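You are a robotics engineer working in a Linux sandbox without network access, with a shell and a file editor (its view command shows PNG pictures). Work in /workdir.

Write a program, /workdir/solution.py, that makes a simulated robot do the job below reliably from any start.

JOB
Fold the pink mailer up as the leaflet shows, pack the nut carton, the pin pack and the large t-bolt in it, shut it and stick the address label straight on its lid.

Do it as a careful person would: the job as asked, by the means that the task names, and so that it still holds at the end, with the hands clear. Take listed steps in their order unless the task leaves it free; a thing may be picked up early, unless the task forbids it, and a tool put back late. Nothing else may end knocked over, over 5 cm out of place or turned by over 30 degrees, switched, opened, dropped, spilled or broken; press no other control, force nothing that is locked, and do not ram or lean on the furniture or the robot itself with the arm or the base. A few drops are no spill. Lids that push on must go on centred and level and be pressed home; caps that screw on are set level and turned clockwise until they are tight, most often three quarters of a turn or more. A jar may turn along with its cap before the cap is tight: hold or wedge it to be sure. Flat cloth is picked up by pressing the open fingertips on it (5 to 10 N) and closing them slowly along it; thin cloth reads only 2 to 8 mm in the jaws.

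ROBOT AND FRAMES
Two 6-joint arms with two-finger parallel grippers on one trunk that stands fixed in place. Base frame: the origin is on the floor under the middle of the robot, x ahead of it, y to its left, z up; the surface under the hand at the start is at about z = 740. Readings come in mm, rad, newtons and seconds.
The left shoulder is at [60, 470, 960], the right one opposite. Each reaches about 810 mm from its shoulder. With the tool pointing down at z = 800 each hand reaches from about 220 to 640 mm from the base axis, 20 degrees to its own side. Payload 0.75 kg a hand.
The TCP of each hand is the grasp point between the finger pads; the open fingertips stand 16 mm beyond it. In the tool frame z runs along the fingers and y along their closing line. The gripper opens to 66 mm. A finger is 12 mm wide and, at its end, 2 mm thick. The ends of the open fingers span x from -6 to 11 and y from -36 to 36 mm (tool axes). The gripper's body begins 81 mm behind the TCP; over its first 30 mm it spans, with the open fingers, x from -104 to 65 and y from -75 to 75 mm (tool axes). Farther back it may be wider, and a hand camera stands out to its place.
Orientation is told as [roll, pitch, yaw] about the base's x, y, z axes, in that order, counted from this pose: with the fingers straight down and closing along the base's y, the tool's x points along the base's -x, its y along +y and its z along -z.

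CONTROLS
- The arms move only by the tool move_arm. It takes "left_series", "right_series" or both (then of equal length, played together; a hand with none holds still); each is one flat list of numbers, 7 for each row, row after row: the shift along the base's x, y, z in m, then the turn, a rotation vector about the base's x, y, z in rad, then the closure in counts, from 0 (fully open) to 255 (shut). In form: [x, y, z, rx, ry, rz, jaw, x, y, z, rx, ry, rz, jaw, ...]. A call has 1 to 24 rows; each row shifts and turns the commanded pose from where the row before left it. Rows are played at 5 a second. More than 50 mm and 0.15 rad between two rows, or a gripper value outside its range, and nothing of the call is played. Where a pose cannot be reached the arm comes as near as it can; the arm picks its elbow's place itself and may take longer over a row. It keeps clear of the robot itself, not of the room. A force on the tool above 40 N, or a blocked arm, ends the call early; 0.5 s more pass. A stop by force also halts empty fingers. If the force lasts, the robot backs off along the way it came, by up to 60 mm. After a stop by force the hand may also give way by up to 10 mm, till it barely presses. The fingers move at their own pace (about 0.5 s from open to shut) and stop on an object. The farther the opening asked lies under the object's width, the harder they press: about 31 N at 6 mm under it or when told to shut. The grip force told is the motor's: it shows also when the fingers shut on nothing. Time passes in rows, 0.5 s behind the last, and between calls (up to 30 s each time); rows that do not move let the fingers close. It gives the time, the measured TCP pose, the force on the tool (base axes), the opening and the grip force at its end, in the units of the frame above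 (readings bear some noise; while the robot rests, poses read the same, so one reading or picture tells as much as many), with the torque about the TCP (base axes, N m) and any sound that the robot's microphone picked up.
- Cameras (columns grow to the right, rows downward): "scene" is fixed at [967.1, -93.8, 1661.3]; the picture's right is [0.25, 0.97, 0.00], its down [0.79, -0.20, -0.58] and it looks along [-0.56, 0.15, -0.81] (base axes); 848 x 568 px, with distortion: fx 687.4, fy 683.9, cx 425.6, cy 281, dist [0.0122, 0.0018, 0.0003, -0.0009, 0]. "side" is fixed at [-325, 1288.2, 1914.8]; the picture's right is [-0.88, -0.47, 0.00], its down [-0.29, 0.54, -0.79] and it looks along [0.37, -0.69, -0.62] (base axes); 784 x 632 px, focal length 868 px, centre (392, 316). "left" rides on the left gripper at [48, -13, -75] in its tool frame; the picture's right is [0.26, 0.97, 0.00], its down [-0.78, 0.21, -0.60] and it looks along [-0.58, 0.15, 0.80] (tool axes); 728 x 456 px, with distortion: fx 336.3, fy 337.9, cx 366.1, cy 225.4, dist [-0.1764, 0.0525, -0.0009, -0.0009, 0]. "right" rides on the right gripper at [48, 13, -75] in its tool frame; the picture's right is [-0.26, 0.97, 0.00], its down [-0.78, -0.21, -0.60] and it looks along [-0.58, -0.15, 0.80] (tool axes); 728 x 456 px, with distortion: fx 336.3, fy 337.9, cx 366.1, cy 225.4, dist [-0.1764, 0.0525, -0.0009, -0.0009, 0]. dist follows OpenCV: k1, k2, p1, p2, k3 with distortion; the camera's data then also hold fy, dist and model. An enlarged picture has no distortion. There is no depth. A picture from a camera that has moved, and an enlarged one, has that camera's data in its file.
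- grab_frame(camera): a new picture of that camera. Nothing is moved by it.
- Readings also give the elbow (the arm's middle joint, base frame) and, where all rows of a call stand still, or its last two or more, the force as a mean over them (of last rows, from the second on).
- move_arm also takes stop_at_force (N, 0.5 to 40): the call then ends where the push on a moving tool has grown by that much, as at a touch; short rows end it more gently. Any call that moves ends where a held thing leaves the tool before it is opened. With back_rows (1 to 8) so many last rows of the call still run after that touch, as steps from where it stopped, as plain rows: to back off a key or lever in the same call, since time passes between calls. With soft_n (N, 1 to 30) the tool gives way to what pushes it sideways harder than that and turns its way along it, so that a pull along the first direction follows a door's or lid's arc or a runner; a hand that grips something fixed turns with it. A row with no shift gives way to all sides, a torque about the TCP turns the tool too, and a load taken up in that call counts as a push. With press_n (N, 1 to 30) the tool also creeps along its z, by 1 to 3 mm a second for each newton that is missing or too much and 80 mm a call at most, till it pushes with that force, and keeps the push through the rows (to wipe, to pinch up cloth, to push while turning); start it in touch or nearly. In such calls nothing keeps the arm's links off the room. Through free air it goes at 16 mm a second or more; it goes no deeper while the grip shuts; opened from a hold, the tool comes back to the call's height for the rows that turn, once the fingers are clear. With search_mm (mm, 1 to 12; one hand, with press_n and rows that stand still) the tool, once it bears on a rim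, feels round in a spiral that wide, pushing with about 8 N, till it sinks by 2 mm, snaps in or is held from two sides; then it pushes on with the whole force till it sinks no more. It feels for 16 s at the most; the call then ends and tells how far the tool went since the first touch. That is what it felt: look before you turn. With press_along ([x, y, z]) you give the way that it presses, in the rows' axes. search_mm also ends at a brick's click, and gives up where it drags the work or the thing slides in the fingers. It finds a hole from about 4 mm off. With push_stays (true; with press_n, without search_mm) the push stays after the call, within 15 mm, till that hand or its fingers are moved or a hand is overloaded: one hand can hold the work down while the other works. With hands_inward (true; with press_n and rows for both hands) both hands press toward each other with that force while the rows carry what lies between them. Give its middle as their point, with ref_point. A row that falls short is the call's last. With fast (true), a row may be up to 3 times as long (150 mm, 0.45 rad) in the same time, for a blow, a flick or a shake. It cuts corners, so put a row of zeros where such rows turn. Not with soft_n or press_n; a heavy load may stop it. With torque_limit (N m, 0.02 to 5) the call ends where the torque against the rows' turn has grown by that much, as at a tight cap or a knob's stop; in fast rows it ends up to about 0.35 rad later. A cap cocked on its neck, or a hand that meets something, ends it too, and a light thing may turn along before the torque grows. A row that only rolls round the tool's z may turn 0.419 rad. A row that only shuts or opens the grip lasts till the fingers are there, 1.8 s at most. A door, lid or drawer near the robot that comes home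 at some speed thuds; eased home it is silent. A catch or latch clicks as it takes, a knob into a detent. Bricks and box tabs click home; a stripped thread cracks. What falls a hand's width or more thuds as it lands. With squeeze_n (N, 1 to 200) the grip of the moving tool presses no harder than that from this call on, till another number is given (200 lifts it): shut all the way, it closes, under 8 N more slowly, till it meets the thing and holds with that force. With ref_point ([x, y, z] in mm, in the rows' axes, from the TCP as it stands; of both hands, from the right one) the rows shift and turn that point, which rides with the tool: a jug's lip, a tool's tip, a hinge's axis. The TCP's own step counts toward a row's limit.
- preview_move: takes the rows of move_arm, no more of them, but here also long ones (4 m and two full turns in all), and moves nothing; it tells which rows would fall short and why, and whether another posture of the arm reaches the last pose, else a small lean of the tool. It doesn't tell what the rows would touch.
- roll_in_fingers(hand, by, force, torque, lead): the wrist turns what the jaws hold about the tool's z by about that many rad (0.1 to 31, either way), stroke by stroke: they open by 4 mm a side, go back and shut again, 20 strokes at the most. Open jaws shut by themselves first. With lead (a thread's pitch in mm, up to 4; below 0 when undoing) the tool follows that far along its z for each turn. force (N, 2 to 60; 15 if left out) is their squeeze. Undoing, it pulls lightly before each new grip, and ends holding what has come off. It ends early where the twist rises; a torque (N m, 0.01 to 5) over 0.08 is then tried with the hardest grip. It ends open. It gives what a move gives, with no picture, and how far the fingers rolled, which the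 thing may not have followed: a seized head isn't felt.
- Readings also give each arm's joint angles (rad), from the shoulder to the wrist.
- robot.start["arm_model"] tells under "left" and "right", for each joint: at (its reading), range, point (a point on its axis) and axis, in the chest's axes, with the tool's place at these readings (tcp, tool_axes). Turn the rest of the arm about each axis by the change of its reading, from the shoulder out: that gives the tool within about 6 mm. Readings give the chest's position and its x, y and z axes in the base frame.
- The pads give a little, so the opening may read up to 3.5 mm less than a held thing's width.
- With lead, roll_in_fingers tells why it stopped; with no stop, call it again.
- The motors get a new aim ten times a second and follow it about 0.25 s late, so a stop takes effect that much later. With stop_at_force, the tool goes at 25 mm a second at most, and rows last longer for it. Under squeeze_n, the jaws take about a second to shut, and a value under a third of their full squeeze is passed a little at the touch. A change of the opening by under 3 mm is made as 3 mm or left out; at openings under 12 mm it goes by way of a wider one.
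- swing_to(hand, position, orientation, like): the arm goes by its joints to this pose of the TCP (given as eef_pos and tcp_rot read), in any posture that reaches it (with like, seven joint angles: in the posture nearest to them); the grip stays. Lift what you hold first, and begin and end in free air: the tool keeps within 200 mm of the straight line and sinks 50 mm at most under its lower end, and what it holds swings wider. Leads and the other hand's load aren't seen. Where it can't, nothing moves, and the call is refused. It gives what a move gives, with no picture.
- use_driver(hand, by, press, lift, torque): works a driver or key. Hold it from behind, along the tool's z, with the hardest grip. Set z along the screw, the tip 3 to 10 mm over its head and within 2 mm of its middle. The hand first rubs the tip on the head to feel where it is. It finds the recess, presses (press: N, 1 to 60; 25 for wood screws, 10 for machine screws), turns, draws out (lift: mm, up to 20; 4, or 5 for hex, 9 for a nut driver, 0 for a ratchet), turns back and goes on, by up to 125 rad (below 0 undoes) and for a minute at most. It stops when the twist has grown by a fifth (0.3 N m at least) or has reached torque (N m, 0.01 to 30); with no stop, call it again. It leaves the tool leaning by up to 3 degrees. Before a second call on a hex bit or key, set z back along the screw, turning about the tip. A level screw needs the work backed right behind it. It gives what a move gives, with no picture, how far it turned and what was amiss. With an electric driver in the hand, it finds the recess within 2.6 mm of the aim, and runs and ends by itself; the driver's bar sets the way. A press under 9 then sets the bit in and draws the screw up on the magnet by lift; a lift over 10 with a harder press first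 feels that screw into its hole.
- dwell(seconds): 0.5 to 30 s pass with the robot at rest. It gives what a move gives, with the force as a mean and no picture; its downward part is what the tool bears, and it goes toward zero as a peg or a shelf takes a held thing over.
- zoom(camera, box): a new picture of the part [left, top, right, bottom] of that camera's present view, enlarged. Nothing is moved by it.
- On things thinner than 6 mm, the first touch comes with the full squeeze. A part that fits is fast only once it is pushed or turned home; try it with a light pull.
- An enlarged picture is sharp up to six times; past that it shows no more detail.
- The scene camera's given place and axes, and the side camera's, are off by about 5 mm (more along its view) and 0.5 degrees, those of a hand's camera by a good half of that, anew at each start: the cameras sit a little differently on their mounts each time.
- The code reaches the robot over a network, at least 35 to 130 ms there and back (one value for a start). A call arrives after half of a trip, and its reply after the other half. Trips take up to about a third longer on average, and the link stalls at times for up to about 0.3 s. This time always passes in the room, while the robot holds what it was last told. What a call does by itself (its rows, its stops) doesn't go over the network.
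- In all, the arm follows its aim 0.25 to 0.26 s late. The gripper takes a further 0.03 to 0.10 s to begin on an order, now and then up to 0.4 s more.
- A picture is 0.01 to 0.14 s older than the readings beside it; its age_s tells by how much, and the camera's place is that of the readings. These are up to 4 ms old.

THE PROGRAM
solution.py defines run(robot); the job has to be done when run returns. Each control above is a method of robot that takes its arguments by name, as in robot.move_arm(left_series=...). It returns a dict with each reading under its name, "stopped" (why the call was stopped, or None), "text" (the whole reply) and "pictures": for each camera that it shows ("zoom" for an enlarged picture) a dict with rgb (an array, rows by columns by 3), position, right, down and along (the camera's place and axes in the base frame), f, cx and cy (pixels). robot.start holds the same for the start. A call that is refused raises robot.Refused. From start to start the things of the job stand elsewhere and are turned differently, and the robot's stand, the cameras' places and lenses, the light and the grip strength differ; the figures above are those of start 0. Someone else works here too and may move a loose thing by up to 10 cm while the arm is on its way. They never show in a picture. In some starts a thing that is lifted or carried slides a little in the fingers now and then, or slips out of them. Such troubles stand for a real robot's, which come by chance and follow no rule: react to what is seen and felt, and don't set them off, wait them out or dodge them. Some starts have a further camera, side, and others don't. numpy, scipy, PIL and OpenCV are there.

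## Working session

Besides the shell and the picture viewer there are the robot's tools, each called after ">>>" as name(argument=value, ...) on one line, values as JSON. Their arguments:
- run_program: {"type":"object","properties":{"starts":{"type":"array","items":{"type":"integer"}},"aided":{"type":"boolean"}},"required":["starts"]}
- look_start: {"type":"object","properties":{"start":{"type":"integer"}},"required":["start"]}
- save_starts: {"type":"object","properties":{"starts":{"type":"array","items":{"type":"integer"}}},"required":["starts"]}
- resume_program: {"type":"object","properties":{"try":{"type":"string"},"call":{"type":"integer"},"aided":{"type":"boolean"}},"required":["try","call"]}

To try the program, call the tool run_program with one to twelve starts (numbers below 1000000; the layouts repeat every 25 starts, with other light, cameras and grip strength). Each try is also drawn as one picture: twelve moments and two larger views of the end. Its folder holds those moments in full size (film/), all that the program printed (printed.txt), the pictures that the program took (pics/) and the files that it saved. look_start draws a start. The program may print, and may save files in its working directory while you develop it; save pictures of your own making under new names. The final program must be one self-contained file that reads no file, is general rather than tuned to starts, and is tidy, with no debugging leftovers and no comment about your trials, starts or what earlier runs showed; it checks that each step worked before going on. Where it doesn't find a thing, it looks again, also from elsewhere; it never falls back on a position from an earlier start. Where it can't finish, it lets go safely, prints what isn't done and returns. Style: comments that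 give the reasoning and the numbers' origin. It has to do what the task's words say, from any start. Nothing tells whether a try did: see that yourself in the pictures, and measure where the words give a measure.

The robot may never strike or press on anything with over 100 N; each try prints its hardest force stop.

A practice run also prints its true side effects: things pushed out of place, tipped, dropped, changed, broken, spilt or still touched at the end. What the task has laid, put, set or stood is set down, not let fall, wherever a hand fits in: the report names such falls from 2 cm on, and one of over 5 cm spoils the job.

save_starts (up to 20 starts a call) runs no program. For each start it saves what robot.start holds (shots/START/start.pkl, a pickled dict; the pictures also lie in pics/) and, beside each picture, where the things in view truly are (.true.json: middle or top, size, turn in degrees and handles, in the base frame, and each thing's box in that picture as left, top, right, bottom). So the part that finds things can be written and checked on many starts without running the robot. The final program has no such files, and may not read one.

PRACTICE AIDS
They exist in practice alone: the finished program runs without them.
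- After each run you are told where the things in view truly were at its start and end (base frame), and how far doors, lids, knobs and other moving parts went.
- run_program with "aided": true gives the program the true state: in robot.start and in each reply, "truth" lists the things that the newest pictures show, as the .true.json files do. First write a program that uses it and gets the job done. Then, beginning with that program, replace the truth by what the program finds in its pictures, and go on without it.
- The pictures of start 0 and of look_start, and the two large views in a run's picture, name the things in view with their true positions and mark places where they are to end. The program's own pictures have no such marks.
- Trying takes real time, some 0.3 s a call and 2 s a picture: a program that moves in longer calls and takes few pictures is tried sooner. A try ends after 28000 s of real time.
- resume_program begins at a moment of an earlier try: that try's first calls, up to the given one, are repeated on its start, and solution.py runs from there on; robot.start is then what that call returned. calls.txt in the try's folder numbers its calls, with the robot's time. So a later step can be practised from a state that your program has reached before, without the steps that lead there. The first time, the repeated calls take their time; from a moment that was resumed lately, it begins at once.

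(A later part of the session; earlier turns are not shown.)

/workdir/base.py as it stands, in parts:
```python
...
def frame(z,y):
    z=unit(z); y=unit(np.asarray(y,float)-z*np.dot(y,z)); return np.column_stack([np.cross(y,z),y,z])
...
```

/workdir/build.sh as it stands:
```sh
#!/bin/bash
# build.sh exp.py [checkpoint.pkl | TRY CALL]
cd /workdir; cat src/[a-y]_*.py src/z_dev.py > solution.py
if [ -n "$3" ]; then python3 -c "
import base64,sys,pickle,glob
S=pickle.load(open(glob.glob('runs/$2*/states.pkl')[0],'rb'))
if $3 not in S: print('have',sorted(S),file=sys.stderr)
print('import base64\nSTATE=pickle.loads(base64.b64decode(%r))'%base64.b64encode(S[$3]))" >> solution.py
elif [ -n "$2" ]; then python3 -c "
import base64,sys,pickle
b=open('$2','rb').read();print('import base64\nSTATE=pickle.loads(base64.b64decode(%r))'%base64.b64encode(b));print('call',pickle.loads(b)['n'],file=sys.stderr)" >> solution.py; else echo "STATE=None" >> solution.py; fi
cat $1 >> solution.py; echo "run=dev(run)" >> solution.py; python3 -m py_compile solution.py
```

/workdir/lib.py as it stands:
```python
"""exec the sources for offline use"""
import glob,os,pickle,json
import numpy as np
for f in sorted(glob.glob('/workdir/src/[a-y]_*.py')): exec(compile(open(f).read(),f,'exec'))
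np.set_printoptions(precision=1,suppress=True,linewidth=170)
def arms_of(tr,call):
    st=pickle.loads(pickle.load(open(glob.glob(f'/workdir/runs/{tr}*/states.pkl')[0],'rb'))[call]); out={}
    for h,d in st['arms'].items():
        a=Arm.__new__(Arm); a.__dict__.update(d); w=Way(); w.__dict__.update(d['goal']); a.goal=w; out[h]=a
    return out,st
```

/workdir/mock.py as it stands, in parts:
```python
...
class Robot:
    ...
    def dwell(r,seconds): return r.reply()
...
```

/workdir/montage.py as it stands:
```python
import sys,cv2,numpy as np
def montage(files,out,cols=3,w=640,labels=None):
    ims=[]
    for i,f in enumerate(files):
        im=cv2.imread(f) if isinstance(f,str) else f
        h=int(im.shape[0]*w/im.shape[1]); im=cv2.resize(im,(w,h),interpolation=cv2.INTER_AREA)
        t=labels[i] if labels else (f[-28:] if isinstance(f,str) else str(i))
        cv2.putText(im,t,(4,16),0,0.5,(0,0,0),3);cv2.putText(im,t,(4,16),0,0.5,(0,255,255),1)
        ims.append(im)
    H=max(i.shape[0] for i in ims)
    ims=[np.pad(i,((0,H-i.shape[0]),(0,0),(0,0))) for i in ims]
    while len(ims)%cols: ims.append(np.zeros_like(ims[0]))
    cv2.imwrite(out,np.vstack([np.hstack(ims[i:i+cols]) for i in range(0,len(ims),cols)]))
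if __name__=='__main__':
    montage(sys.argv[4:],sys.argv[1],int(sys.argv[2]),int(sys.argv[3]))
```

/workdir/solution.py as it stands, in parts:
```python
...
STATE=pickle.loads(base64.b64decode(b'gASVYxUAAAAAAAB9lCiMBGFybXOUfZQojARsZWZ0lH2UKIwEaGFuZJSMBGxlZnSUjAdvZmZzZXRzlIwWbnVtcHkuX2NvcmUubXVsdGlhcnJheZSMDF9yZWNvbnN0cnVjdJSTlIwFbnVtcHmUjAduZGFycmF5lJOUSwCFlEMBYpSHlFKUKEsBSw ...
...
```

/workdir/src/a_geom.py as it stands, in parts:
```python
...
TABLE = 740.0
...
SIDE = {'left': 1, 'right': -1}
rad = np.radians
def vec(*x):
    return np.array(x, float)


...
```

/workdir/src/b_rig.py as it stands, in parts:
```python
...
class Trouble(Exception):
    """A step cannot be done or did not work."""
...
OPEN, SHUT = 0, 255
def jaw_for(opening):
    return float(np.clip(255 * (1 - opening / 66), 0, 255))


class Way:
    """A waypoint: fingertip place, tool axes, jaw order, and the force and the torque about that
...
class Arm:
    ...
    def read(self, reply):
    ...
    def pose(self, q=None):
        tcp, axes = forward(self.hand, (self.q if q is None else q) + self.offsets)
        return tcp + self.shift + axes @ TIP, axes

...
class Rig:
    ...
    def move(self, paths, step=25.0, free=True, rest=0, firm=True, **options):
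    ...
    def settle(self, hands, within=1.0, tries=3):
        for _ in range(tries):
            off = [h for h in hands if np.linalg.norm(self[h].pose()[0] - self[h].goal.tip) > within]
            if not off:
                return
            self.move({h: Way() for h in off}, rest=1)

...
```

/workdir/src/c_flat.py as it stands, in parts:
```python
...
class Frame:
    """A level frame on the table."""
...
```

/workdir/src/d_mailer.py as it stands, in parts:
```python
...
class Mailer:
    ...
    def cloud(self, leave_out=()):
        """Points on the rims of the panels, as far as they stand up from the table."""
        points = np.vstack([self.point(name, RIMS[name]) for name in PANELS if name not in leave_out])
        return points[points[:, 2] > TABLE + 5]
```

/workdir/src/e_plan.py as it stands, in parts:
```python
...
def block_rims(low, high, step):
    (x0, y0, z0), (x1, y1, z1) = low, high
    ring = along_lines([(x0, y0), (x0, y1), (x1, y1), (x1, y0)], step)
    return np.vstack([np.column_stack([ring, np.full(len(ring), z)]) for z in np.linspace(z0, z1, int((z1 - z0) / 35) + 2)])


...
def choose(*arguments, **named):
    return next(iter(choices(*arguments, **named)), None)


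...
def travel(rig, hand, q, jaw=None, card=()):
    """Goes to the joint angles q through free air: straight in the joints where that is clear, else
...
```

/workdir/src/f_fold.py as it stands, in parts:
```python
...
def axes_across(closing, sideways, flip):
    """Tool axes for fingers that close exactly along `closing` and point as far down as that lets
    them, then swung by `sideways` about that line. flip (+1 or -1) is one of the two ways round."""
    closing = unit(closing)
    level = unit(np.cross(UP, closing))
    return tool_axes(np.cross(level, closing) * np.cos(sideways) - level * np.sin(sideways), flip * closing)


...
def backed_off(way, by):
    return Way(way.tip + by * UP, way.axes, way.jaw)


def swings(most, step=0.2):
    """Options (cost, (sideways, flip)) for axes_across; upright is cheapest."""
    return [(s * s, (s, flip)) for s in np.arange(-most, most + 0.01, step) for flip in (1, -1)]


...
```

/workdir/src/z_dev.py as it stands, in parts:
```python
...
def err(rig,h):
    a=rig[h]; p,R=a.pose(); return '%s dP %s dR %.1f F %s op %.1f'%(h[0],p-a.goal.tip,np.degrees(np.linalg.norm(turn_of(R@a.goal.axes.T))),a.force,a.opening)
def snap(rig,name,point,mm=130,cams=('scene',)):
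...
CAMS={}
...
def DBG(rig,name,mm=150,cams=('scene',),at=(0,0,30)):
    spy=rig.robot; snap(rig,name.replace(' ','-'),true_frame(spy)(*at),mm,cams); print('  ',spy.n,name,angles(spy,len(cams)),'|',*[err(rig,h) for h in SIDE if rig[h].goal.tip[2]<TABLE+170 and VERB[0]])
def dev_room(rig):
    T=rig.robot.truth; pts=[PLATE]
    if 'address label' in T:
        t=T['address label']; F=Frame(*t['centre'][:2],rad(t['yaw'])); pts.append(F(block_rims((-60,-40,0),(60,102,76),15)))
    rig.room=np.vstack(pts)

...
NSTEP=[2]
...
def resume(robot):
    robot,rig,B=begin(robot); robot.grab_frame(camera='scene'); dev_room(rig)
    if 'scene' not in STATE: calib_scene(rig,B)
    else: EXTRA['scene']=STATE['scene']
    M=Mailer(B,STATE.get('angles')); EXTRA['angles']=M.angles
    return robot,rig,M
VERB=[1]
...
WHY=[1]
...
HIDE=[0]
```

View /workdir/v/a.png

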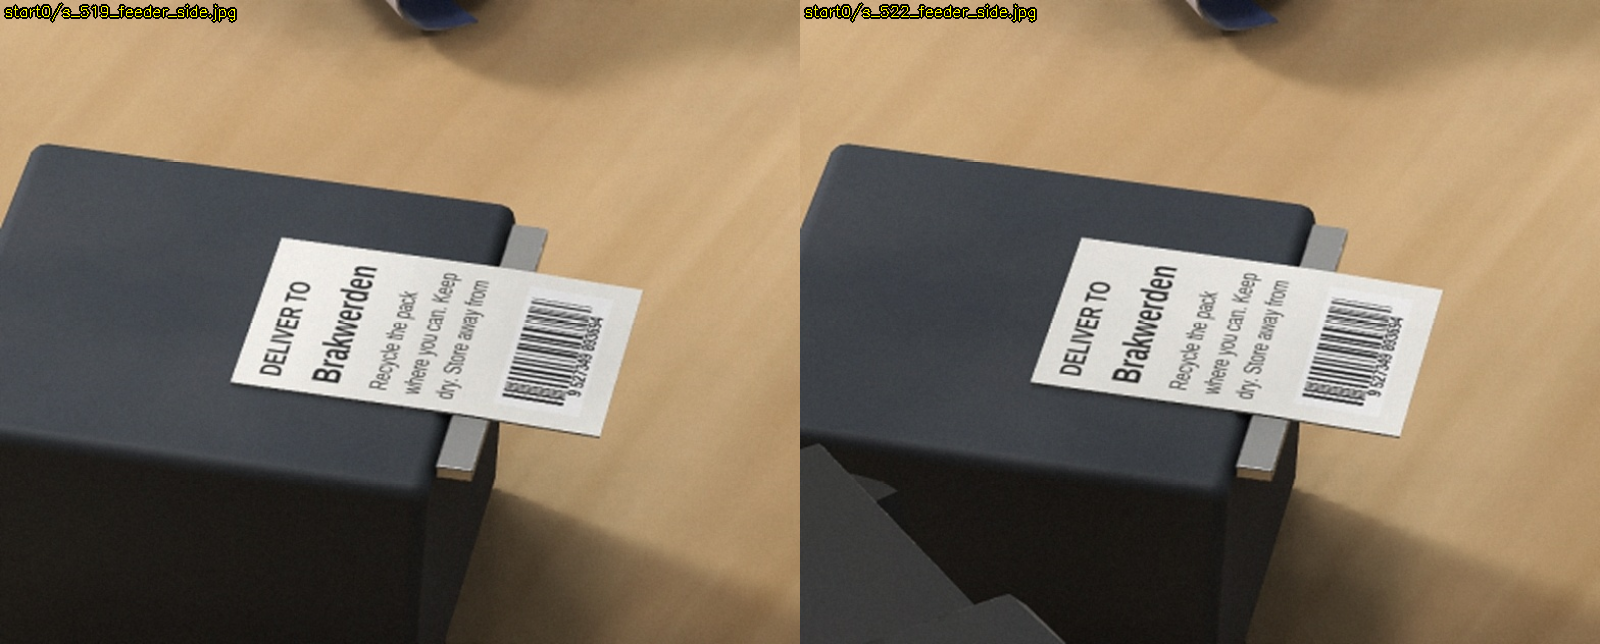

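```bash
cd /workdir; cat > an9.py <<'E'
from lib import *
import glob
def truth(s):
    D={}
    for f in glob.glob(f'shots/{s}/pics/*.true.json'):
        T=json.load(open(f)); T=T if isinstance(T,list) else T['things']
        for t in T: D[t['name']]=t
    return D
if __name__=='__main__':
  for s in range(25):
    D=truth(s); l=D.get('address label'); m=D['pink mailer']; n=D.get('nut carton'); I=lambda x:np.array(x).astype(int).tolist()
    print(s,'label',l and (I(l['centre']),int(l['yaw']+90)),'blank',I(m['centre'][:2]),int(m['yaw']+90),'carton',n and (I(n['centre'][:2]),int(n['yaw']-90)))
E
python3 an9.py; cat mock.py
```

```text
0 label ([299, -318, 815], 14) blank [361, 2] -3 carton ([427, 401], -30)
1 label ([389, -475, 815], 29) blank [387, -165] -18 carton ([470, 222], -100)
2 label ([340, -422, 815], 19) blank [322, -67] -6 carton ([432, 294], -196)
3 label ([319, -446, 815], 18) blank [322, -52] -17 carton ([311, 297], 27)
4 label ([339, -353, 815], -8) blank [317, -29] -22 carton ([356, 415], -1)
5 label ([335, -541, 815], 8) blank [291, -154] 2 carton ([361, 239], -270)
6 label ([338, -461, 815], 39) blank [299, -116] -3 carton ([310, 271], -86)
7 label ([389, -389, 815], -5) blank [298, -80] 14 carton ([430, 344], -14)
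8 label ([446, -447, 815], 25) blank [359, -187] 22 carton ([444, 263], -60)
9 label ([359, -374, 815], 27) blank [304, -67] 23 carton ([425, 367], -144)
10 label ([307, -372, 815], -25) blank [319, -91] -3 carton ([342, 288], -126)
11 label ([344, -365, 815], -27) blank [344, -124] -16 carton ([425, 282], -85)
12 label ([255, -354, 815], 27) blank [284, -31] -13 carton ([331, 397], -2)
13 label ([323, -430, 815], -32) blank [262, -201] -11 carton ([395, 197], 48)
14 label ([495, -450, 815], -22) blank [426, -172] -6 carton ([490, 168], -184)
15 label ([348, -353, 815], -7) blank [352, -41] -29 carton ([427, 406], -268)
16 label ([394, -382, 815], 20) blank [337, -76] -28 carton ([310, 369], 61)
17 label ([427, -358, 815], -29) blank [354, -163] 0 carton ([392, 186], -245)
18 label ([334, -487, 815], -21) blank [300, -208] -8 carton ([313, 134], -258)
19 label ([361, -422, 815], -35) blank [316, -175] 2 carton ([370, 306], 59)
20 label ([326, -346, 815], -22) blank [248, -30] -33 carton ([280, 325], -211)
21 label ([444, -365, 815], -29) blank [356, -166] -2 carton ([391, 230], -28)
22 label ([324, -391, 815], -32) blank [351, -74] -48 carton ([360, 272], -265)
23 label ([320, -327, 815], 10) blank [338, 102] 19 carton ([362, 415], 21)
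24 label ([399, -450, 815], -35) blank [325, -203] -27 carton ([419, 157], 84)
"""kinematic dry run of solution.py: python3 mock.py [start]"""
import sys,pickle,runpy,json,glob,os,time,numpy as np
s=int(sys.argv[1]) if len(sys.argv)>1 else 0
os.makedirs('/tmp/mock',exist_ok=True);os.chdir('/tmp/mock')
G=runpy.run_path('/workdir/solution.py');globals().update({k:G[k] for k in('forward','inverse','turn','Rotation','DOWN_TOOL','SIDE')})
class Robot:
    Refused=RuntimeError
    def __init__(r):
        r.start=pickle.load(open(f'/workdir/shots/{s}/start.pkl','rb'));r.start['mock']=True
        r.start['truth']=[t for f in glob.glob(f'/workdir/shots/{s}/pics/*.true.json') for t in json.load(open(f))['things']]
        r.q={h:np.delete(r.start[h+'_joint angles'],2) for h in SIDE};r.op={h:66 for h in SIDE};r.t=0
        if G['STATE']: r.q={h:G['STATE']['arms'][h]['aim'] for h in SIDE}
    def reply(r,**k):
        d=dict(text='heard: click, click',stopped=None,time_s=r.t,pictures={},**{})
        for h in SIDE:
            p,R=forward(h,r.q[h]);d.update({h+'_eef_pos':p,h+'_tcp_rot':Rotation.from_matrix(R@DOWN_TOOL).as_euler('xyz'),h+'_joint angles':np.insert(r.q[h],2,0),h+'_opening':r.op[h],h+'_contact_force':np.zeros(3),h+'_torque':np.zeros(3),h+'_gripper_force':0})
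        d.update(k);return d
    def move_arm(r,**k):
        for h in SIDE:
            if h+'_series' in k:
                rows=np.reshape(k[h+'_series'],(-1,7));assert len(rows)<=24
                for w in rows:
                    assert np.linalg.norm(w[:3])<=.05 and np.linalg.norm(w[3:6])<=.15 and 0<=w[6]<=255,w
                    p,R=forward(h,r.q[h]);r.q[h]=inverse(h,p+w[:3]*1e3,turn(w[3:6])@R,r.q[h]);r.op[h]=66*(1-w[6]/255)
        r.t+=.2*len(rows)+.7;return r.reply()
    def grab_frame(r,camera): return r.reply(pictures={camera:r.start['pictures'][camera]})
    def zoom(r,camera,box): return r.reply(pictures={'zoom':r.start['pictures'][camera]})
    def dwell(r,seconds): return r.reply()
t=time.time();G['run'](Robot());print('cpu',round(time.time()-t,1))
```

```bash
cd /workdir; cat > src/h_label.py <<'E'


# ---------------------------------------------------------------------------------------------
# The label. Its frame lies at the middle of the free end, with x toward the feeder.
# ---------------------------------------------------------------------------------------------
LABEL_LENGTH, LABEL_WIDTH, LABEL_LEVEL, GRIP_DEPTH = 80.0, 60.0, 815.0, 10.0


def label_axes(frame, pitch, swing):
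    return axes_across(frame.way(np.sin(pitch), 0, np.cos(pitch)), *swing)


def lower_finger_way(frame, pitch, swing, x, z, opening, order=None):
    """The waypoint that has the tip of the finger under the label at x and z of the frame."""
    axes = label_axes(frame, pitch, swing)
    return Way(frame(x, 0, z) + swing[1] * axes[:, 1] * opening / 2, axes, jaw_for(opening if order is None else order))


def take_label(rig, label):
    """The lower finger lifts the free end till it lies along the finger; then the upper one closes."""
    def ways(option):
        pitch, swing = option
        into, across = vec(np.cos(pitch), -np.sin(pitch)), vec(np.sin(pitch), np.cos(pitch))

        def way(edge, opening=50):
            return lower_finger_way(label, pitch, swing, *(edge + GRIP_DEPTH * into), opening)

        arc = [20 * vec(1 - np.cos(a), np.sin(a)) for a in np.linspace(0, 0.8 * pitch, 6)]
        come = [way(vec(-10, 50)), way(vec(-10, 0)), way(-3 * across)]
        close = [way(arc[-1], opening) for opening in (36, 22, 10, 0)] + [Way(jaw=SHUT)] * 5
        peel = [way(arc[-1] + by, 0) for by in ((5, 12), (18, 38), (30, 62), (26, 105))]
        return come, [way(edge) for edge in arc], close, peel

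    def stroke(option):
        come, lift, close, peel = ways(option)
        return [come[0], come[1], lift[-1], close[3], peel[-1]]

    options = [(2 * (pitch - 0.7) + cost, (pitch, swing)) for pitch in np.arange(0.7, 1.41, 0.1) for cost, swing in swings(0.6)]
    plan = choose(rig, 'right', options, stroke, limit=12)
    if not plan:
        raise Trouble('the right hand cannot get at the label')
    print('plan label', plan.option, plan.cost)
    come, lift, close, peel = ways(plan.option)
    hand = 'right'
    travel(rig, hand, plan.poses[0].q, come[0].jaw)
    rig.move({hand: come[1]}, step=12, squeeze_n=12)
    rig.settle([hand], 1.2, 2)
    LSTEP(rig, hand, come[2:], 'come', step=5)
    LSTEP(rig, hand, lift, 'lift', step=4)
    LSTEP(rig, hand, close, 'close', step=8)
    for w in peel:
        LSTEP(rig, hand, [w], 'peel', step=6, free=False)
    return plan.option
E
cat >> src/z_dev.py <<'E'
def LDBG(rig,name,mm=60,cams=('side','scene')):
    spy=rig.robot; tip=rig['right'].pose()[0]; snap(rig,name,tip+(12,0,-12),mm,[c for c in cams if c in CAMS or c in SIDE]); t=spy.truth.get('address label')
    print('  ',spy.n,name,t and (t['call']>spy.n-len(cams),t['centre'],t['size'],t['yaw']+90,t['tilt'],t['foot_top_z']),'tip',tip,err(rig,'right'))
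def LSTEP(rig,hand,ways,name,**k):
    rig.move({hand:ways},**k); LDBG(rig,name)
def true_label(rig):
    t=rig.robot.truth['address label']; F=Frame(*t['centre'][:2],rad(t['yaw']+90),LABEL_LEVEL); return Frame(*F(-42.6,.6,0)[:2],F.yaw,LABEL_LEVEL)
E
python3 - <<'E'
s=open('/workdir/src/z_dev.py').read()
s=s.replace("F=Frame(*t['centre'][:2],rad(t['yaw'])); pts.append(F(block_rims((-60,-40,0),(60,102,76),15)))","F=Frame(*t['centre'][:2],rad(t['yaw'])); pts.append(F(block_rims((-60,-12,0),(60,102,62),15)))")
open('/workdir/src/z_dev.py','w').write(s)
E
cat > e32.py <<'E'
HIDE[0]=1; NSTEP[0]=1; VERB[0]=1; WHY[0]=0
def run(robot):
    robot,rig,M=resume(robot); mock=robot.start.get('mock')
    o=take_label(rig,true_label(rig)); EXTRA['lab']=o; robot.dwell(seconds=3); LDBG(rig,'held',70,('side','scene','left','right'))
E
./build.sh e32.py 047_start0 704; python3 mock.py | grep -E "plan|Tr"
```

```text
have [663, 664, 665, 666, 667, 668, 669, 670, 672, 674, 676, 678, 680, 682, 684, 686, 688, 691, 693, 694, 695, 696, 706]
Traceback (most recent call last):
  File "<string>", line 5, in <module>
    print('import base64\nSTATE=pickle.loads(base64.b64decode(%r))'%base64.b64encode(S[704]))
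                                                                                     ~^^^^^
KeyError: 704
Traceback (most recent call last):
  File "/workdir/mock.py", line 29, in <module>
    t=time.time();G['run'](Robot());print('cpu',round(time.time()-t,1))
                           ~~~~~^^
  File "/workdir/mock.py", line 12, in __init__
    if G['STATE']: r.q={h:G['STATE']['arms'][h]['aim'] for h in SIDE}
       ~^^^^^^^^^
KeyError: 'STATE'
```

```bash
cd /workdir; ./build.sh e32.py 047_start0 706; python3 mock.py | grep -E "plan|Tr"
```

```text
plan label (np.float64(0.9999999999999999), (np.float64(0.20000000000000007), -1)) 0.7175083997060231
```

>>> resume_program(try="047_start0", call=706, aided=true)

```text
start 0: the program ran to its end; ended at 1038 s after 31 calls; force stops 0; side effects: parcel label is still touched; picture: runs/048_start0/film.png
truly, at the start (base frame, mm): pink mailer middle [361.0, 2.0, 741.0], turned -93.0 degrees; nut carton middle [427.0, 401.0, 760.0], turned 60.0 degrees; pink mailer inside top [365.0, 2.0, 742.0], turned -93.0 degrees; pin pack middle [395.0, 338.0, 761.0], turned 60.0 degrees; large t-bolt middle [462.0, 461.0, 760.0], turned 60.0 degrees; address label middle [299.0, -318.0, 815.0], turned -76.0 degrees; pink mailer front wall middle [279.0, 7.0, 741.0], turned to 0.0 degrees (shut 90.0, open 0.0); pink mailer right outer wall middle [355.0, -112.0, 741.0], turned to -0.0 degrees (shut 90.0, open 0.0); pink mailer back wall middle [444.0, -2.0, 741.0], turned to -0.0 degrees (shut 90.0, open 0.0); pink mailer right front ear middle [275.0, -100.0, 741.0], turned to -0.0 degrees (shut 90.0, open 0.0); pink mailer right wall top middle [353.0, -144.0, 741.0], turned to 0.0 degrees (shut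 90.0, open 0.0); pink mailer right back ear middle [436.0, -108.0, 741.0], turned to 0.0 degrees (shut 90.0, open 0.0); pink mailer right inner wall middle [352.0, -174.0, 741.0], turned to 0.0 degrees (shut 90.0, open 0.0); pink mailer left outer wall middle [367.0, 117.0, 741.0], turned to -0.0 degrees (shut 90.0, open 0.0); pink mailer left front ear middle [286.0, 113.0, 741.0], turned to -0.0 degrees (shut 90.0, open 0.0); pink mailer left back ear middle [447.0, 105.0, 741.0], turned to 0.0 degrees (shut 90.0, open 0.0)
truly, at the end (base frame, mm): pink mailer middle [361.0, 4.0, 741.0], turned -96.0 degrees; nut carton middle [364.0, 3.0, 750.0], turned -96.0 degrees; pink mailer inside top [365.0, 4.0, 742.0], turned -96.0 degrees; pin pack middle [361.0, -34.0, 751.0], turned -98.0 degrees; address label middle [313.0, -308.0, 902.0], turned -76.0 degrees; label feeder middle [341.0, -308.0, 777.0], turned -76.0 degrees; pink mailer left wall top middle [371.0, 87.0, 799.0], turned to 91.1 degrees (shut 90.0, open 0.0); pink mailer left outer wall middle [371.0, 90.0, 770.0], turned to 89.6 degrees (shut 90.0, open 0.0); pink mailer left lid wing middle [369.0, 82.0, 775.0], turned to 88.4 degrees (shut 90.0, open 0.0); pink mailer left inner wall middle [370.0, 85.0, 770.0], turned to 88.8 degrees (shut 90.0, open 0.0); pink mailer right wall top middle [352.0, -79.0, 799.0], turned to 89.3 degrees (shut 90.0, open 0.0); pink mailer right outer wall middle [351.0, -81.0, 770.0], turned to 89.6 degrees (shut 90.0, open 0.0); pink mailer lid middle [361.0, 4.0, 797.0], turned to 91.0 degrees (shut 90.0, open 0.0); sample board middle [426.0, 401.0, 749.0], turned 60.0 degrees; pink mailer right inner wall middle [352.0, -77.0, 770.0], turned to 91.0 degrees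 (shut 90.0, open 0.0); pink mailer front wall middle [308.0, 10.0, 770.0], turned to 89.1 degrees (shut 90.0, open 0.0)
truly, parts that move: pink mailer front wall turns from 90 (shut) to 0 (open) degrees: 0 at the start, 0 to 89.4 on the way, 89.1 at the end; pink mailer right outer wall turns from 90 (shut) to 0 (open) degrees: -0 at the start, -0 to 89.6 on the way, 89.6 at the end; pink mailer back wall turns from 90 (shut) to 0 (open) degrees: -0 at the start, -0 to 91.3 on the way, 91.3 at the end; pink mailer right front ear turns from 90 (shut) to 0 (open) degrees: -0 at the start, -0 to -0 on the way, -0 at the end; pink mailer right wall top turns from 90 (shut) to 0 (open) degrees: 0 at the start, 0 to 89.3 on the way, 89.3 at the end; pink mailer right back ear turns from 90 (shut) to 0 (open) degrees: 0 at the start, 0 to 0 on the way, 0 at the end; pink mailer right inner wall turns from 90 (shut) to 0 (open) degrees: 0 at the start, 0 to 91 on the way, 91 at the end; pink mailer left outer wall turns from 90 (shut) to 0 (open) degrees: -0 at the start, -0 to 89.6 on the way, 89.6 at the end
plan label (np.float64(0.9999999999999999), (np.float64(0.20000000000000007), -1)) 0.7175083997060231
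   714 come (True, [299.0, -318.0, 815.0], [60.0, 80.0, 0.0], 14.0, 0, [814.0, 816.0]) tip [ 281.7 -320.2  819.1] r dP [1.  1.7 0.7] dR 0.5 F [-3.  -3.3  2. ] op 50.9
   717 lift (True, [302.0, -317.0, 825.0], [60.0, 80.0, 0.0], 14.0, 0, [815.0, 834.0]) tip [ 291.1 -318.6  838.4] r dP [2.  1.2 3.9] dR 1.5 F [-1.1 -0.8 -4.5] op 50.9
   720 close (True, [300.0, -318.0, 819.0], [60.0, 80.0, 0.0], 14.0, 0, [815.0, 823.0]) tip [ 266.5 -329.2  817.9] r dP [-2.2 -4.2 -3. ] dR 1.1 F [-0.8  0.3  3.5] op 6.9
   723 peel (True, [307.0, -313.0, 830.0], [60.0, 80.0, 0.0], 13.0, 13, [815.0, 844.0]) tip [ 276.9 -322.3  836.8] r dP [3.4 1.4 3.8] dR 1.1 F [-1.4 -1.  -4.8] op 0.1
   726 peel (True, [314.0, -309.0, 842.0], [60.0, 80.0, 0.0], 14.0, 41, [815.0, 869.0]) tip [ 288.2 -318.5  861.2] r dP [2.1 2.  2.2] dR 1.0 F [-0.6  0.4 -5. ] op 0.1
   729 peel (True, [317.0, -308.0, 858.0], [60.0, 80.0, 0.0], 14.0, 60, [823.0, 893.0]) tip [ 299.6 -315.   884.8] r dP [1.9 2.7 1.8] dR 1.1 F [-2.2 -0.8 -4.9] op 0.1
   732 peel (True, [312.0, -308.0, 901.0], [60.0, 80.0, 0.0], 14.0, 60, [866.0, 936.0]) tip [ 295.1 -315.7  927.8] r dP [1.2 3.  1.9] dR 1.1 F [ 0.9 -0.9 -5.4] op 0.1
   737 held (True, [313.0, -308.0, 902.0], [60.0, 80.0, 0.0], 14.0, 60, [867.0, 937.0]) tip [ 295.1 -315.7  927.8] r dP [1.2 3.  1.9] dR 1.1 F [ 0.9 -0.9 -5.4] op 0.1
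last call 737
```

```bash
cd /workdir; R=runs/048_start0; python3 montage.py v/a.png 4 400 $(ls $R/s_*_side.jpg) $(ls $R/s_*held_{scene,left,right}.jpg) $R/s_717_lift_scene.jpg
```

```text
(no output)
```

View /workdir/v/a.png

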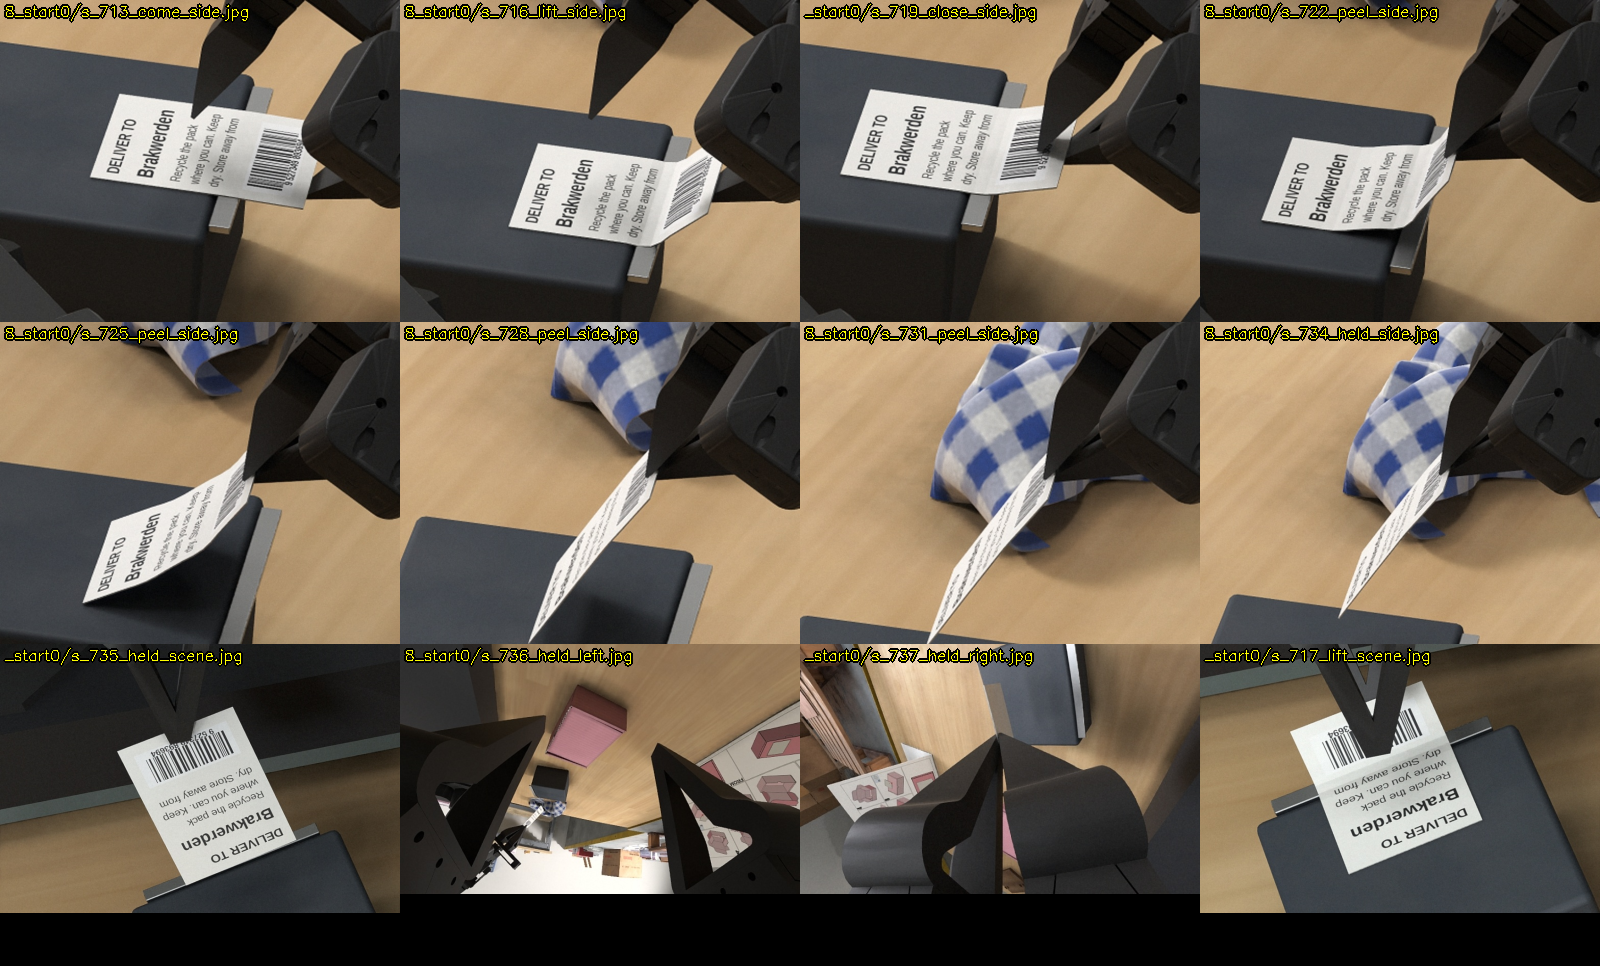

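```bash
cd /workdir
cat >> src/h_label.py <<'E'


def lay_label(rig, mailer, grip):
    """Sets the far end of the label on the lid and rolls the rest down from there."""
    hand, (pitch, swing) = 'right', grip
    free = LABEL_LENGTH - GRIP_DEPTH
    lid = Frame(*mailer.frame(LABEL_LENGTH / 2, -22, 0)[:2], mailer.frame.yaw, TABLE + 58.5)

    def ways(last):
        def way(slope, tilt, clear=0.0, opening=0):
            chord = free * (1 - 0.07 * (tilt - slope) ** 2 * min(slope / 0.35, 1))
            return lower_finger_way(lid, tilt, swing, -chord * np.cos(slope), chord * np.sin(slope) + clear, opening)

        start = max(last, 0.9)
        come = [way(start + 0.05, start, clear) for clear in (50, 6)]
        lay = [way(s, np.interp(s, (0.3, start), (last, start))) for s in np.linspace(start + 0.05, 0.07, 12)]
        return come, lay

    def stroke(last):
        come, lay = ways(last)
        return [come[0], *lay[::4], lay[-1], Way(lay[-1].tip + lid.way(-15, 0, 10), lay[-1].axes, jaw_for(20))]

    plan = choose(rig, hand, [(tilt - 0.6, tilt) for tilt in np.arange(0.6, 1.3, 0.1)], stroke, limit=12)
    print('plan lay', plan.option, plan.cost)
    come, lay = ways(plan.option)
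    travel(rig, hand, plan.poses[0].q, card=mailer.cloud())
    rig.move({hand: come[1]}, step=12)
    rig.settle([hand], 1.2, 2)
    LDBG(rig, 'come')
    for part in (lay[:2], lay[2:6], lay[6:9], lay[9:]):
        LSTEP(rig, hand, part, 'lay', step=5)
    end = lay[-1]
    c = swing[1] * end.axes[:, 1]
    LSTEP(rig, hand, [Way(end.tip + c * o / 2, jaw=jaw_for(o)) for o in (4, 8, 12, 16, 16, 16)], 'open', step=5)
    end = rig[hand].goal
    for by in ((-6, 0, 0), (-14, 0, 1), (-30, 0, 6)):
        LSTEP(rig, hand, [Way(end.tip + lid.way(*by))], 'away', step=3)
    rig.move({hand: backed_off(rig[hand].goal, 50)})
    LDBG(rig, 'up', 100)
E
cat > e33.py <<'E'
HIDE[0]=1; NSTEP[0]=1; VERB[0]=1; WHY[0]=0
def run(robot):
    robot,rig,M=resume(robot); mock=robot.start.get('mock')
    lay_label(rig,M,STATE['lab']); DBG(rig,'end')
E
./build.sh e33.py 048_start0 737; python3 mock.py | grep -E "plan|Tr"
```

```text
plan lay 0.6 0.09080922510769648
```

>>> resume_program(try="048_start0", call=737, aided=true)

```text
start 0: the program crashed; ended at 1061 s after 29 calls; force stops 0; side effects: none; picture: runs/049_start0/film.png
truly, at the start (base frame, mm): pink mailer middle [361.0, 2.0, 741.0], turned -93.0 degrees; nut carton middle [427.0, 401.0, 760.0], turned 60.0 degrees; pink mailer inside top [365.0, 2.0, 742.0], turned -93.0 degrees; pin pack middle [395.0, 338.0, 761.0], turned 60.0 degrees; large t-bolt middle [462.0, 461.0, 760.0], turned 60.0 degrees; address label middle [299.0, -318.0, 815.0], turned -76.0 degrees; pink mailer front wall middle [279.0, 7.0, 741.0], turned to 0.0 degrees (shut 90.0, open 0.0); pink mailer right outer wall middle [355.0, -112.0, 741.0], turned to -0.0 degrees (shut 90.0, open 0.0); pink mailer back wall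 middle [444.0, -2.0, 741.0], turned to -0.0 degrees (shut 90.0, open 0.0); pink mailer right front ear middle [275.0, -100.0, 741.0], turned to -0.0 degrees (shut 90.0, open 0.0); pink mailer right wall top middle [353.0, -144.0, 741.0], turned to 0.0 degrees (shut 90.0, open 0.0); pink mailer right back ear middle [436.0, -108.0, 741.0], turned to 0.0 degrees (shut 90.0, open 0.0); pink mailer right inner wall middle [352.0, -174.0, 741.0], turned to 0.0 degrees (shut 90.0, open 0.0); pink mailer left outer wall middle [367.0, 117.0, 741.0], turned to -0.0 degrees (shut 90.0, open 0.0); pink mailer left front ear middle [286.0, 113.0, 741.0], turned to -0.0 degrees (shut 90.0, open 0.0); pink mailer left back ear middle [447.0, 105.0, 741.0], turned to 0.0 degrees (shut 90.0, open 0.0)
truly, at the end (base frame, mm): pink mailer middle [361.0, 7.0, 741.0], turned -97.0 degrees; address label middle [362.0, -16.0, 798.0], turned -96.0 degrees; pink mailer front wall middle [307.0, 13.0, 770.0], turned to 89.2 degrees (shut 90.0, open 0.0); pink mailer tuck flap middle [309.0, 13.0, 769.0], turned to 88.5 degrees (shut 90.0, open 0.0); pink mailer lid middle [361.0, 7.0, 797.0], turned to 91.1 degrees (shut 90.0, open 0.0); pink mailer right wall top middle [351.0, -76.0, 799.0], turned to 89.3 degrees (shut 90.0, open 0.0); pink mailer right lid wing middle [351.0, -70.0, 775.0], turned to 88.7 degrees (shut 90.0, open 0.0); pink mailer right inner wall middle [351.0, -74.0, 770.0], turned to 91.0 degrees (shut 90.0, open 0.0); pink mailer right outer wall middle [351.0, -79.0, 770.0], turned to 89.6 degrees (shut 90.0, open 0.0); pink mailer left wall top middle [370.0, 90.0, 799.0], turned to 91.0 degrees (shut 90.0, open 0.0); pink mailer left lid wing middle [369.0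, 85.0, 775.0], turned to 88.4 degrees (shut 90.0, open 0.0); pink mailer back wall middle [413.0, 1.0, 770.0], turned to 91.2 degrees (shut 90.0, open 0.0); pink mailer left inner wall middle [370.0, 87.0, 770.0], turned to 88.8 degrees (shut 90.0, open 0.0); pink mailer left outer wall middle [371.0, 92.0, 770.0], turned to 89.6 degrees (shut 90.0, open 0.0); sample board middle [426.0, 401.0, 749.0], turned 60.0 degrees; label feeder middle [341.0, -308.0, 777.0], turned -76.0 degrees
truly, parts that move: pink mailer front wall turns from 90 (shut) to 0 (open) degrees: 0 at the start, 0 to 89.3 on the way, 89.2 at the end; pink mailer right outer wall turns from 90 (shut) to 0 (open) degrees: -0 at the start, -0 to 89.6 on the way, 89.6 at the end; pink mailer back wall turns from 90 (shut) to 0 (open) degrees: -0 at the start, -0 to 91.3 on the way, 91.2 at the end; pink mailer right front ear turns from 90 (shut) to 0 (open) degrees: -0 at the start, -0 to -0 on the way, -0 at the end; pink mailer right wall top turns from 90 (shut) to 0 (open) degrees: 0 at the start, 0 to 89.3 on the way, 89.3 at the end; pink mailer right back ear turns from 90 (shut) to 0 (open) degrees: 0 at the start, 0 to 0 on the way, 0 at the end; pink mailer right inner wall turns from 90 (shut) to 0 (open) degrees: 0 at the start, 0 to 91 on the way, 91 at the end; pink mailer left outer wall turns from 90 (shut) to 0 (open) degrees: -0 at the start, -0 to 89.6 on the way, 89.6 at the end
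plan lay 0.6 0.09080922510769648
   744 come (True, [377.0, -17.0, 833.0], [60.0, 80.0, 0.0], -6.0, 55, [800.0, 865.0]) tip [355.8 -16.9 859.7] r dP [-0.2  0.9 -1.7] dR 0.2 F [ 2.4  9.2 -1.8] op 0.1
   747 lay (True, [378.0, -19.0, 827.0], [60.0, 80.0, 0.0], -6.0, 42, [800.0, 855.0]) tip [351.7 -19.  848.6] r dP [ 0.1 -1.6 -3.4] dR 0.7 F [1.2 3.3 3. ] op 0.1
   750 lay (True, [368.0, -19.0, 820.0], [60.0, 80.0, 0.0], -6.0, 30, [800.0, 841.0]) tip [337.2 -17.  836.4] r dP [-0.  -1.1  1.4] dR 0.3 F [0.2 1.9 2.4] op 0.1
   753 lay (True, [364.0, -18.0, 812.0], [60.0, 80.0, 0.0], -6.0, 16, [800.0, 825.0]) tip [330.9 -16.9 820.4] r dP [ 0.3 -1.8  0.7] dR 0.5 F [0.7 0.9 1.6] op 0.1
   756 lay (True, [365.0, -15.0, 805.0], [60.0, 80.0, 0.0], -6.0, 2, [797.0, 812.0]) tip [331.1 -13.9 808.2] r dP [3.8 0.9 4.9] dR 0.6 F [ 0.1 -1.1  3.7] op 0.1
   759 open (True, [362.0, -16.0, 800.0], [60.0, 80.0, 0.0], -6.0, 2, [797.0, 803.0]) tip [330.4 -15.2 806.2] r dP [-1.4  0.1 -3.8] dR 0.4 F [ 1.4  9.1 -4.2] op 16.4
   762 away (True, [362.0, -16.0, 801.0], [60.0, 80.0, 0.0], -6.0, 2, [797.0, 804.0]) tip [325.3 -13.8 810.2] r dP [-0.5  0.8  0.3] dR 0.3 F [ 1.8  6.6 -3.8] op 16.4
   765 away (True, [362.0, -16.0, 798.0], [60.0, 80.0, 0.0], -6.0, 2, [796.0, 800.0]) tip [318.  -15.9 811. ] r dP [ 0.1 -2.1  0. ] dR 0.4 F [ 1.9  5.5 -2. ] op 16.4
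   ! call 766 right hand out of reach, approached as far as the arm can: row 3 (row 3: the arm would meet the robot's body; short by 4.0 mm and 0.0 rad)
last call 766
Traceback (most recent call last):
  File "solution.py", line 1516, in run
    try: f(robot)
         ~^^^^^^^
  File "solution.py", line 1628, in run
    lay_label(rig,M,STATE['lab']); DBG(rig,'end')
    ~~~~~~~~~^^^^^^^^^^^^^^^^^^^^
  File "solution.py", line 1449, in lay_label
    LSTEP(rig, hand, [Way(end.tip + lid.way(*by))], 'away', step=3)
    ~~~~~^^^^^^^^^^^^^^^^^^^^^^^^^^^^^^^^^^^^^^^^^^^^^^^^^^^^^^^^^^
  File "solution.py", line 1620, in LSTEP
    rig.move({hand:ways},**k); LDBG(rig,name)
    ~~~~~~~~^^^^^^^^^^^^^^^^^
  File "solution.py", line 1512, in _logged
    return _move(rig,*a,**k)
  File "solution.py", line 305, in move
    raise Trouble(f"a move was stopped: {failure}")
<run_path>.Trouble: a move was stopped: a row fell short
```

```bash
cd /workdir; R=runs/049_start0; python3 montage.py v/a.png 4 400 $(ls $R/s_*_side.jpg) $(ls $R/s_*{open,away}_scene.jpg)
```

```text
(no output)
```

View /workdir/v/a.png

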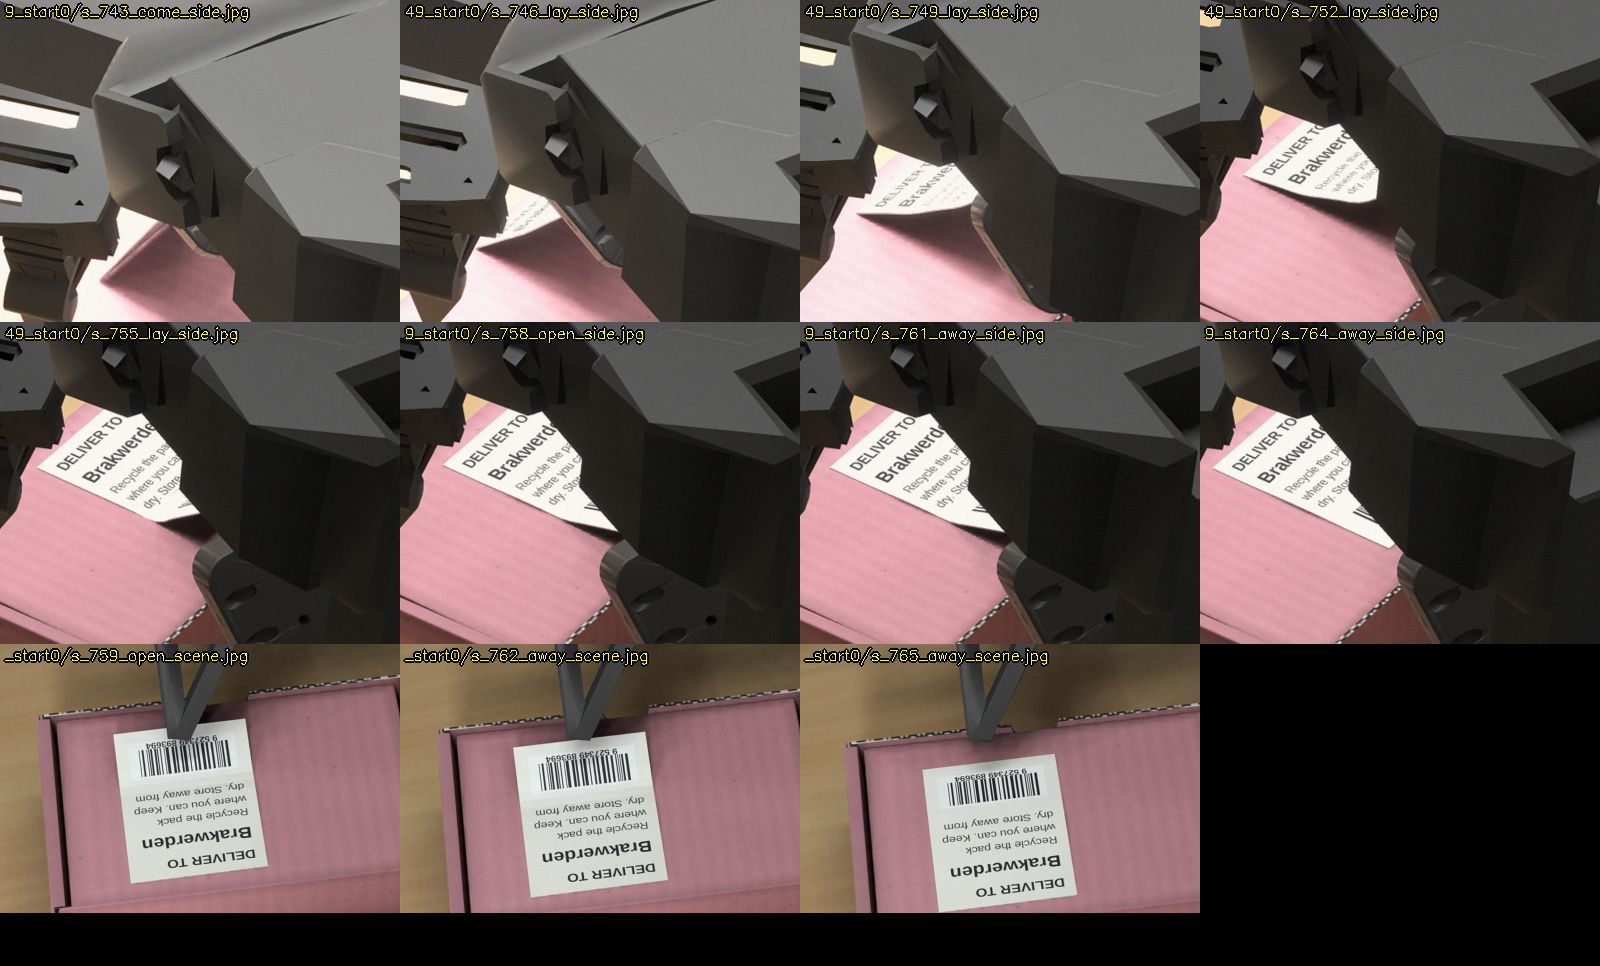

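```bash
cd /workdir
ls runs/*/view_*.pkl; python3 montage.py v/a.png 4 400 $(ls runs/030_start0/h_*.jpg runs/029_start0/h_*.jpg runs/032_start0/h_*.jpg | head -20)
```

```text
runs/029_start0/view_037.pkl
runs/029_start0/view_055.pkl
runs/029_start0/view_072.pkl
runs/029_start0/view_089.pkl
runs/029_start0/view_106.pkl
runs/029_start0/view_128.pkl
runs/029_start0/view_148.pkl
runs/029_start0/view_170.pkl
runs/029_start0/view_188.pkl
runs/029_start0/view_209.pkl
runs/029_start0/view_226.pkl
runs/029_start0/view_248.pkl
runs/030_start0/view_260.pkl
runs/032_start0/view_312.pkl
runs/037_start0/view_455.pkl
runs/037_start0/view_505.pkl
runs/039_start0/view_573.pkl
runs/040_start0/view_574.pkl
runs/040_start0/view_603.pkl
runs/040_start0/view_632.pkl
runs/040_start0/view_658.pkl
runs/040_start0/view_683.pkl
runs/042_start0/view_603.pkl
runs/042_start0/view_628.pkl
runs/042_start0/view_650.pkl
runs/042_start0/view_693.pkl
runs/044_start0/view_600.pkl
runs/044_start0/view_623.pkl
runs/044_start0/view_646.pkl
runs/045_start0/view_662.pkl
runs/045_start0/view_695.pkl
runs/047_start0/view_704.pkl
```

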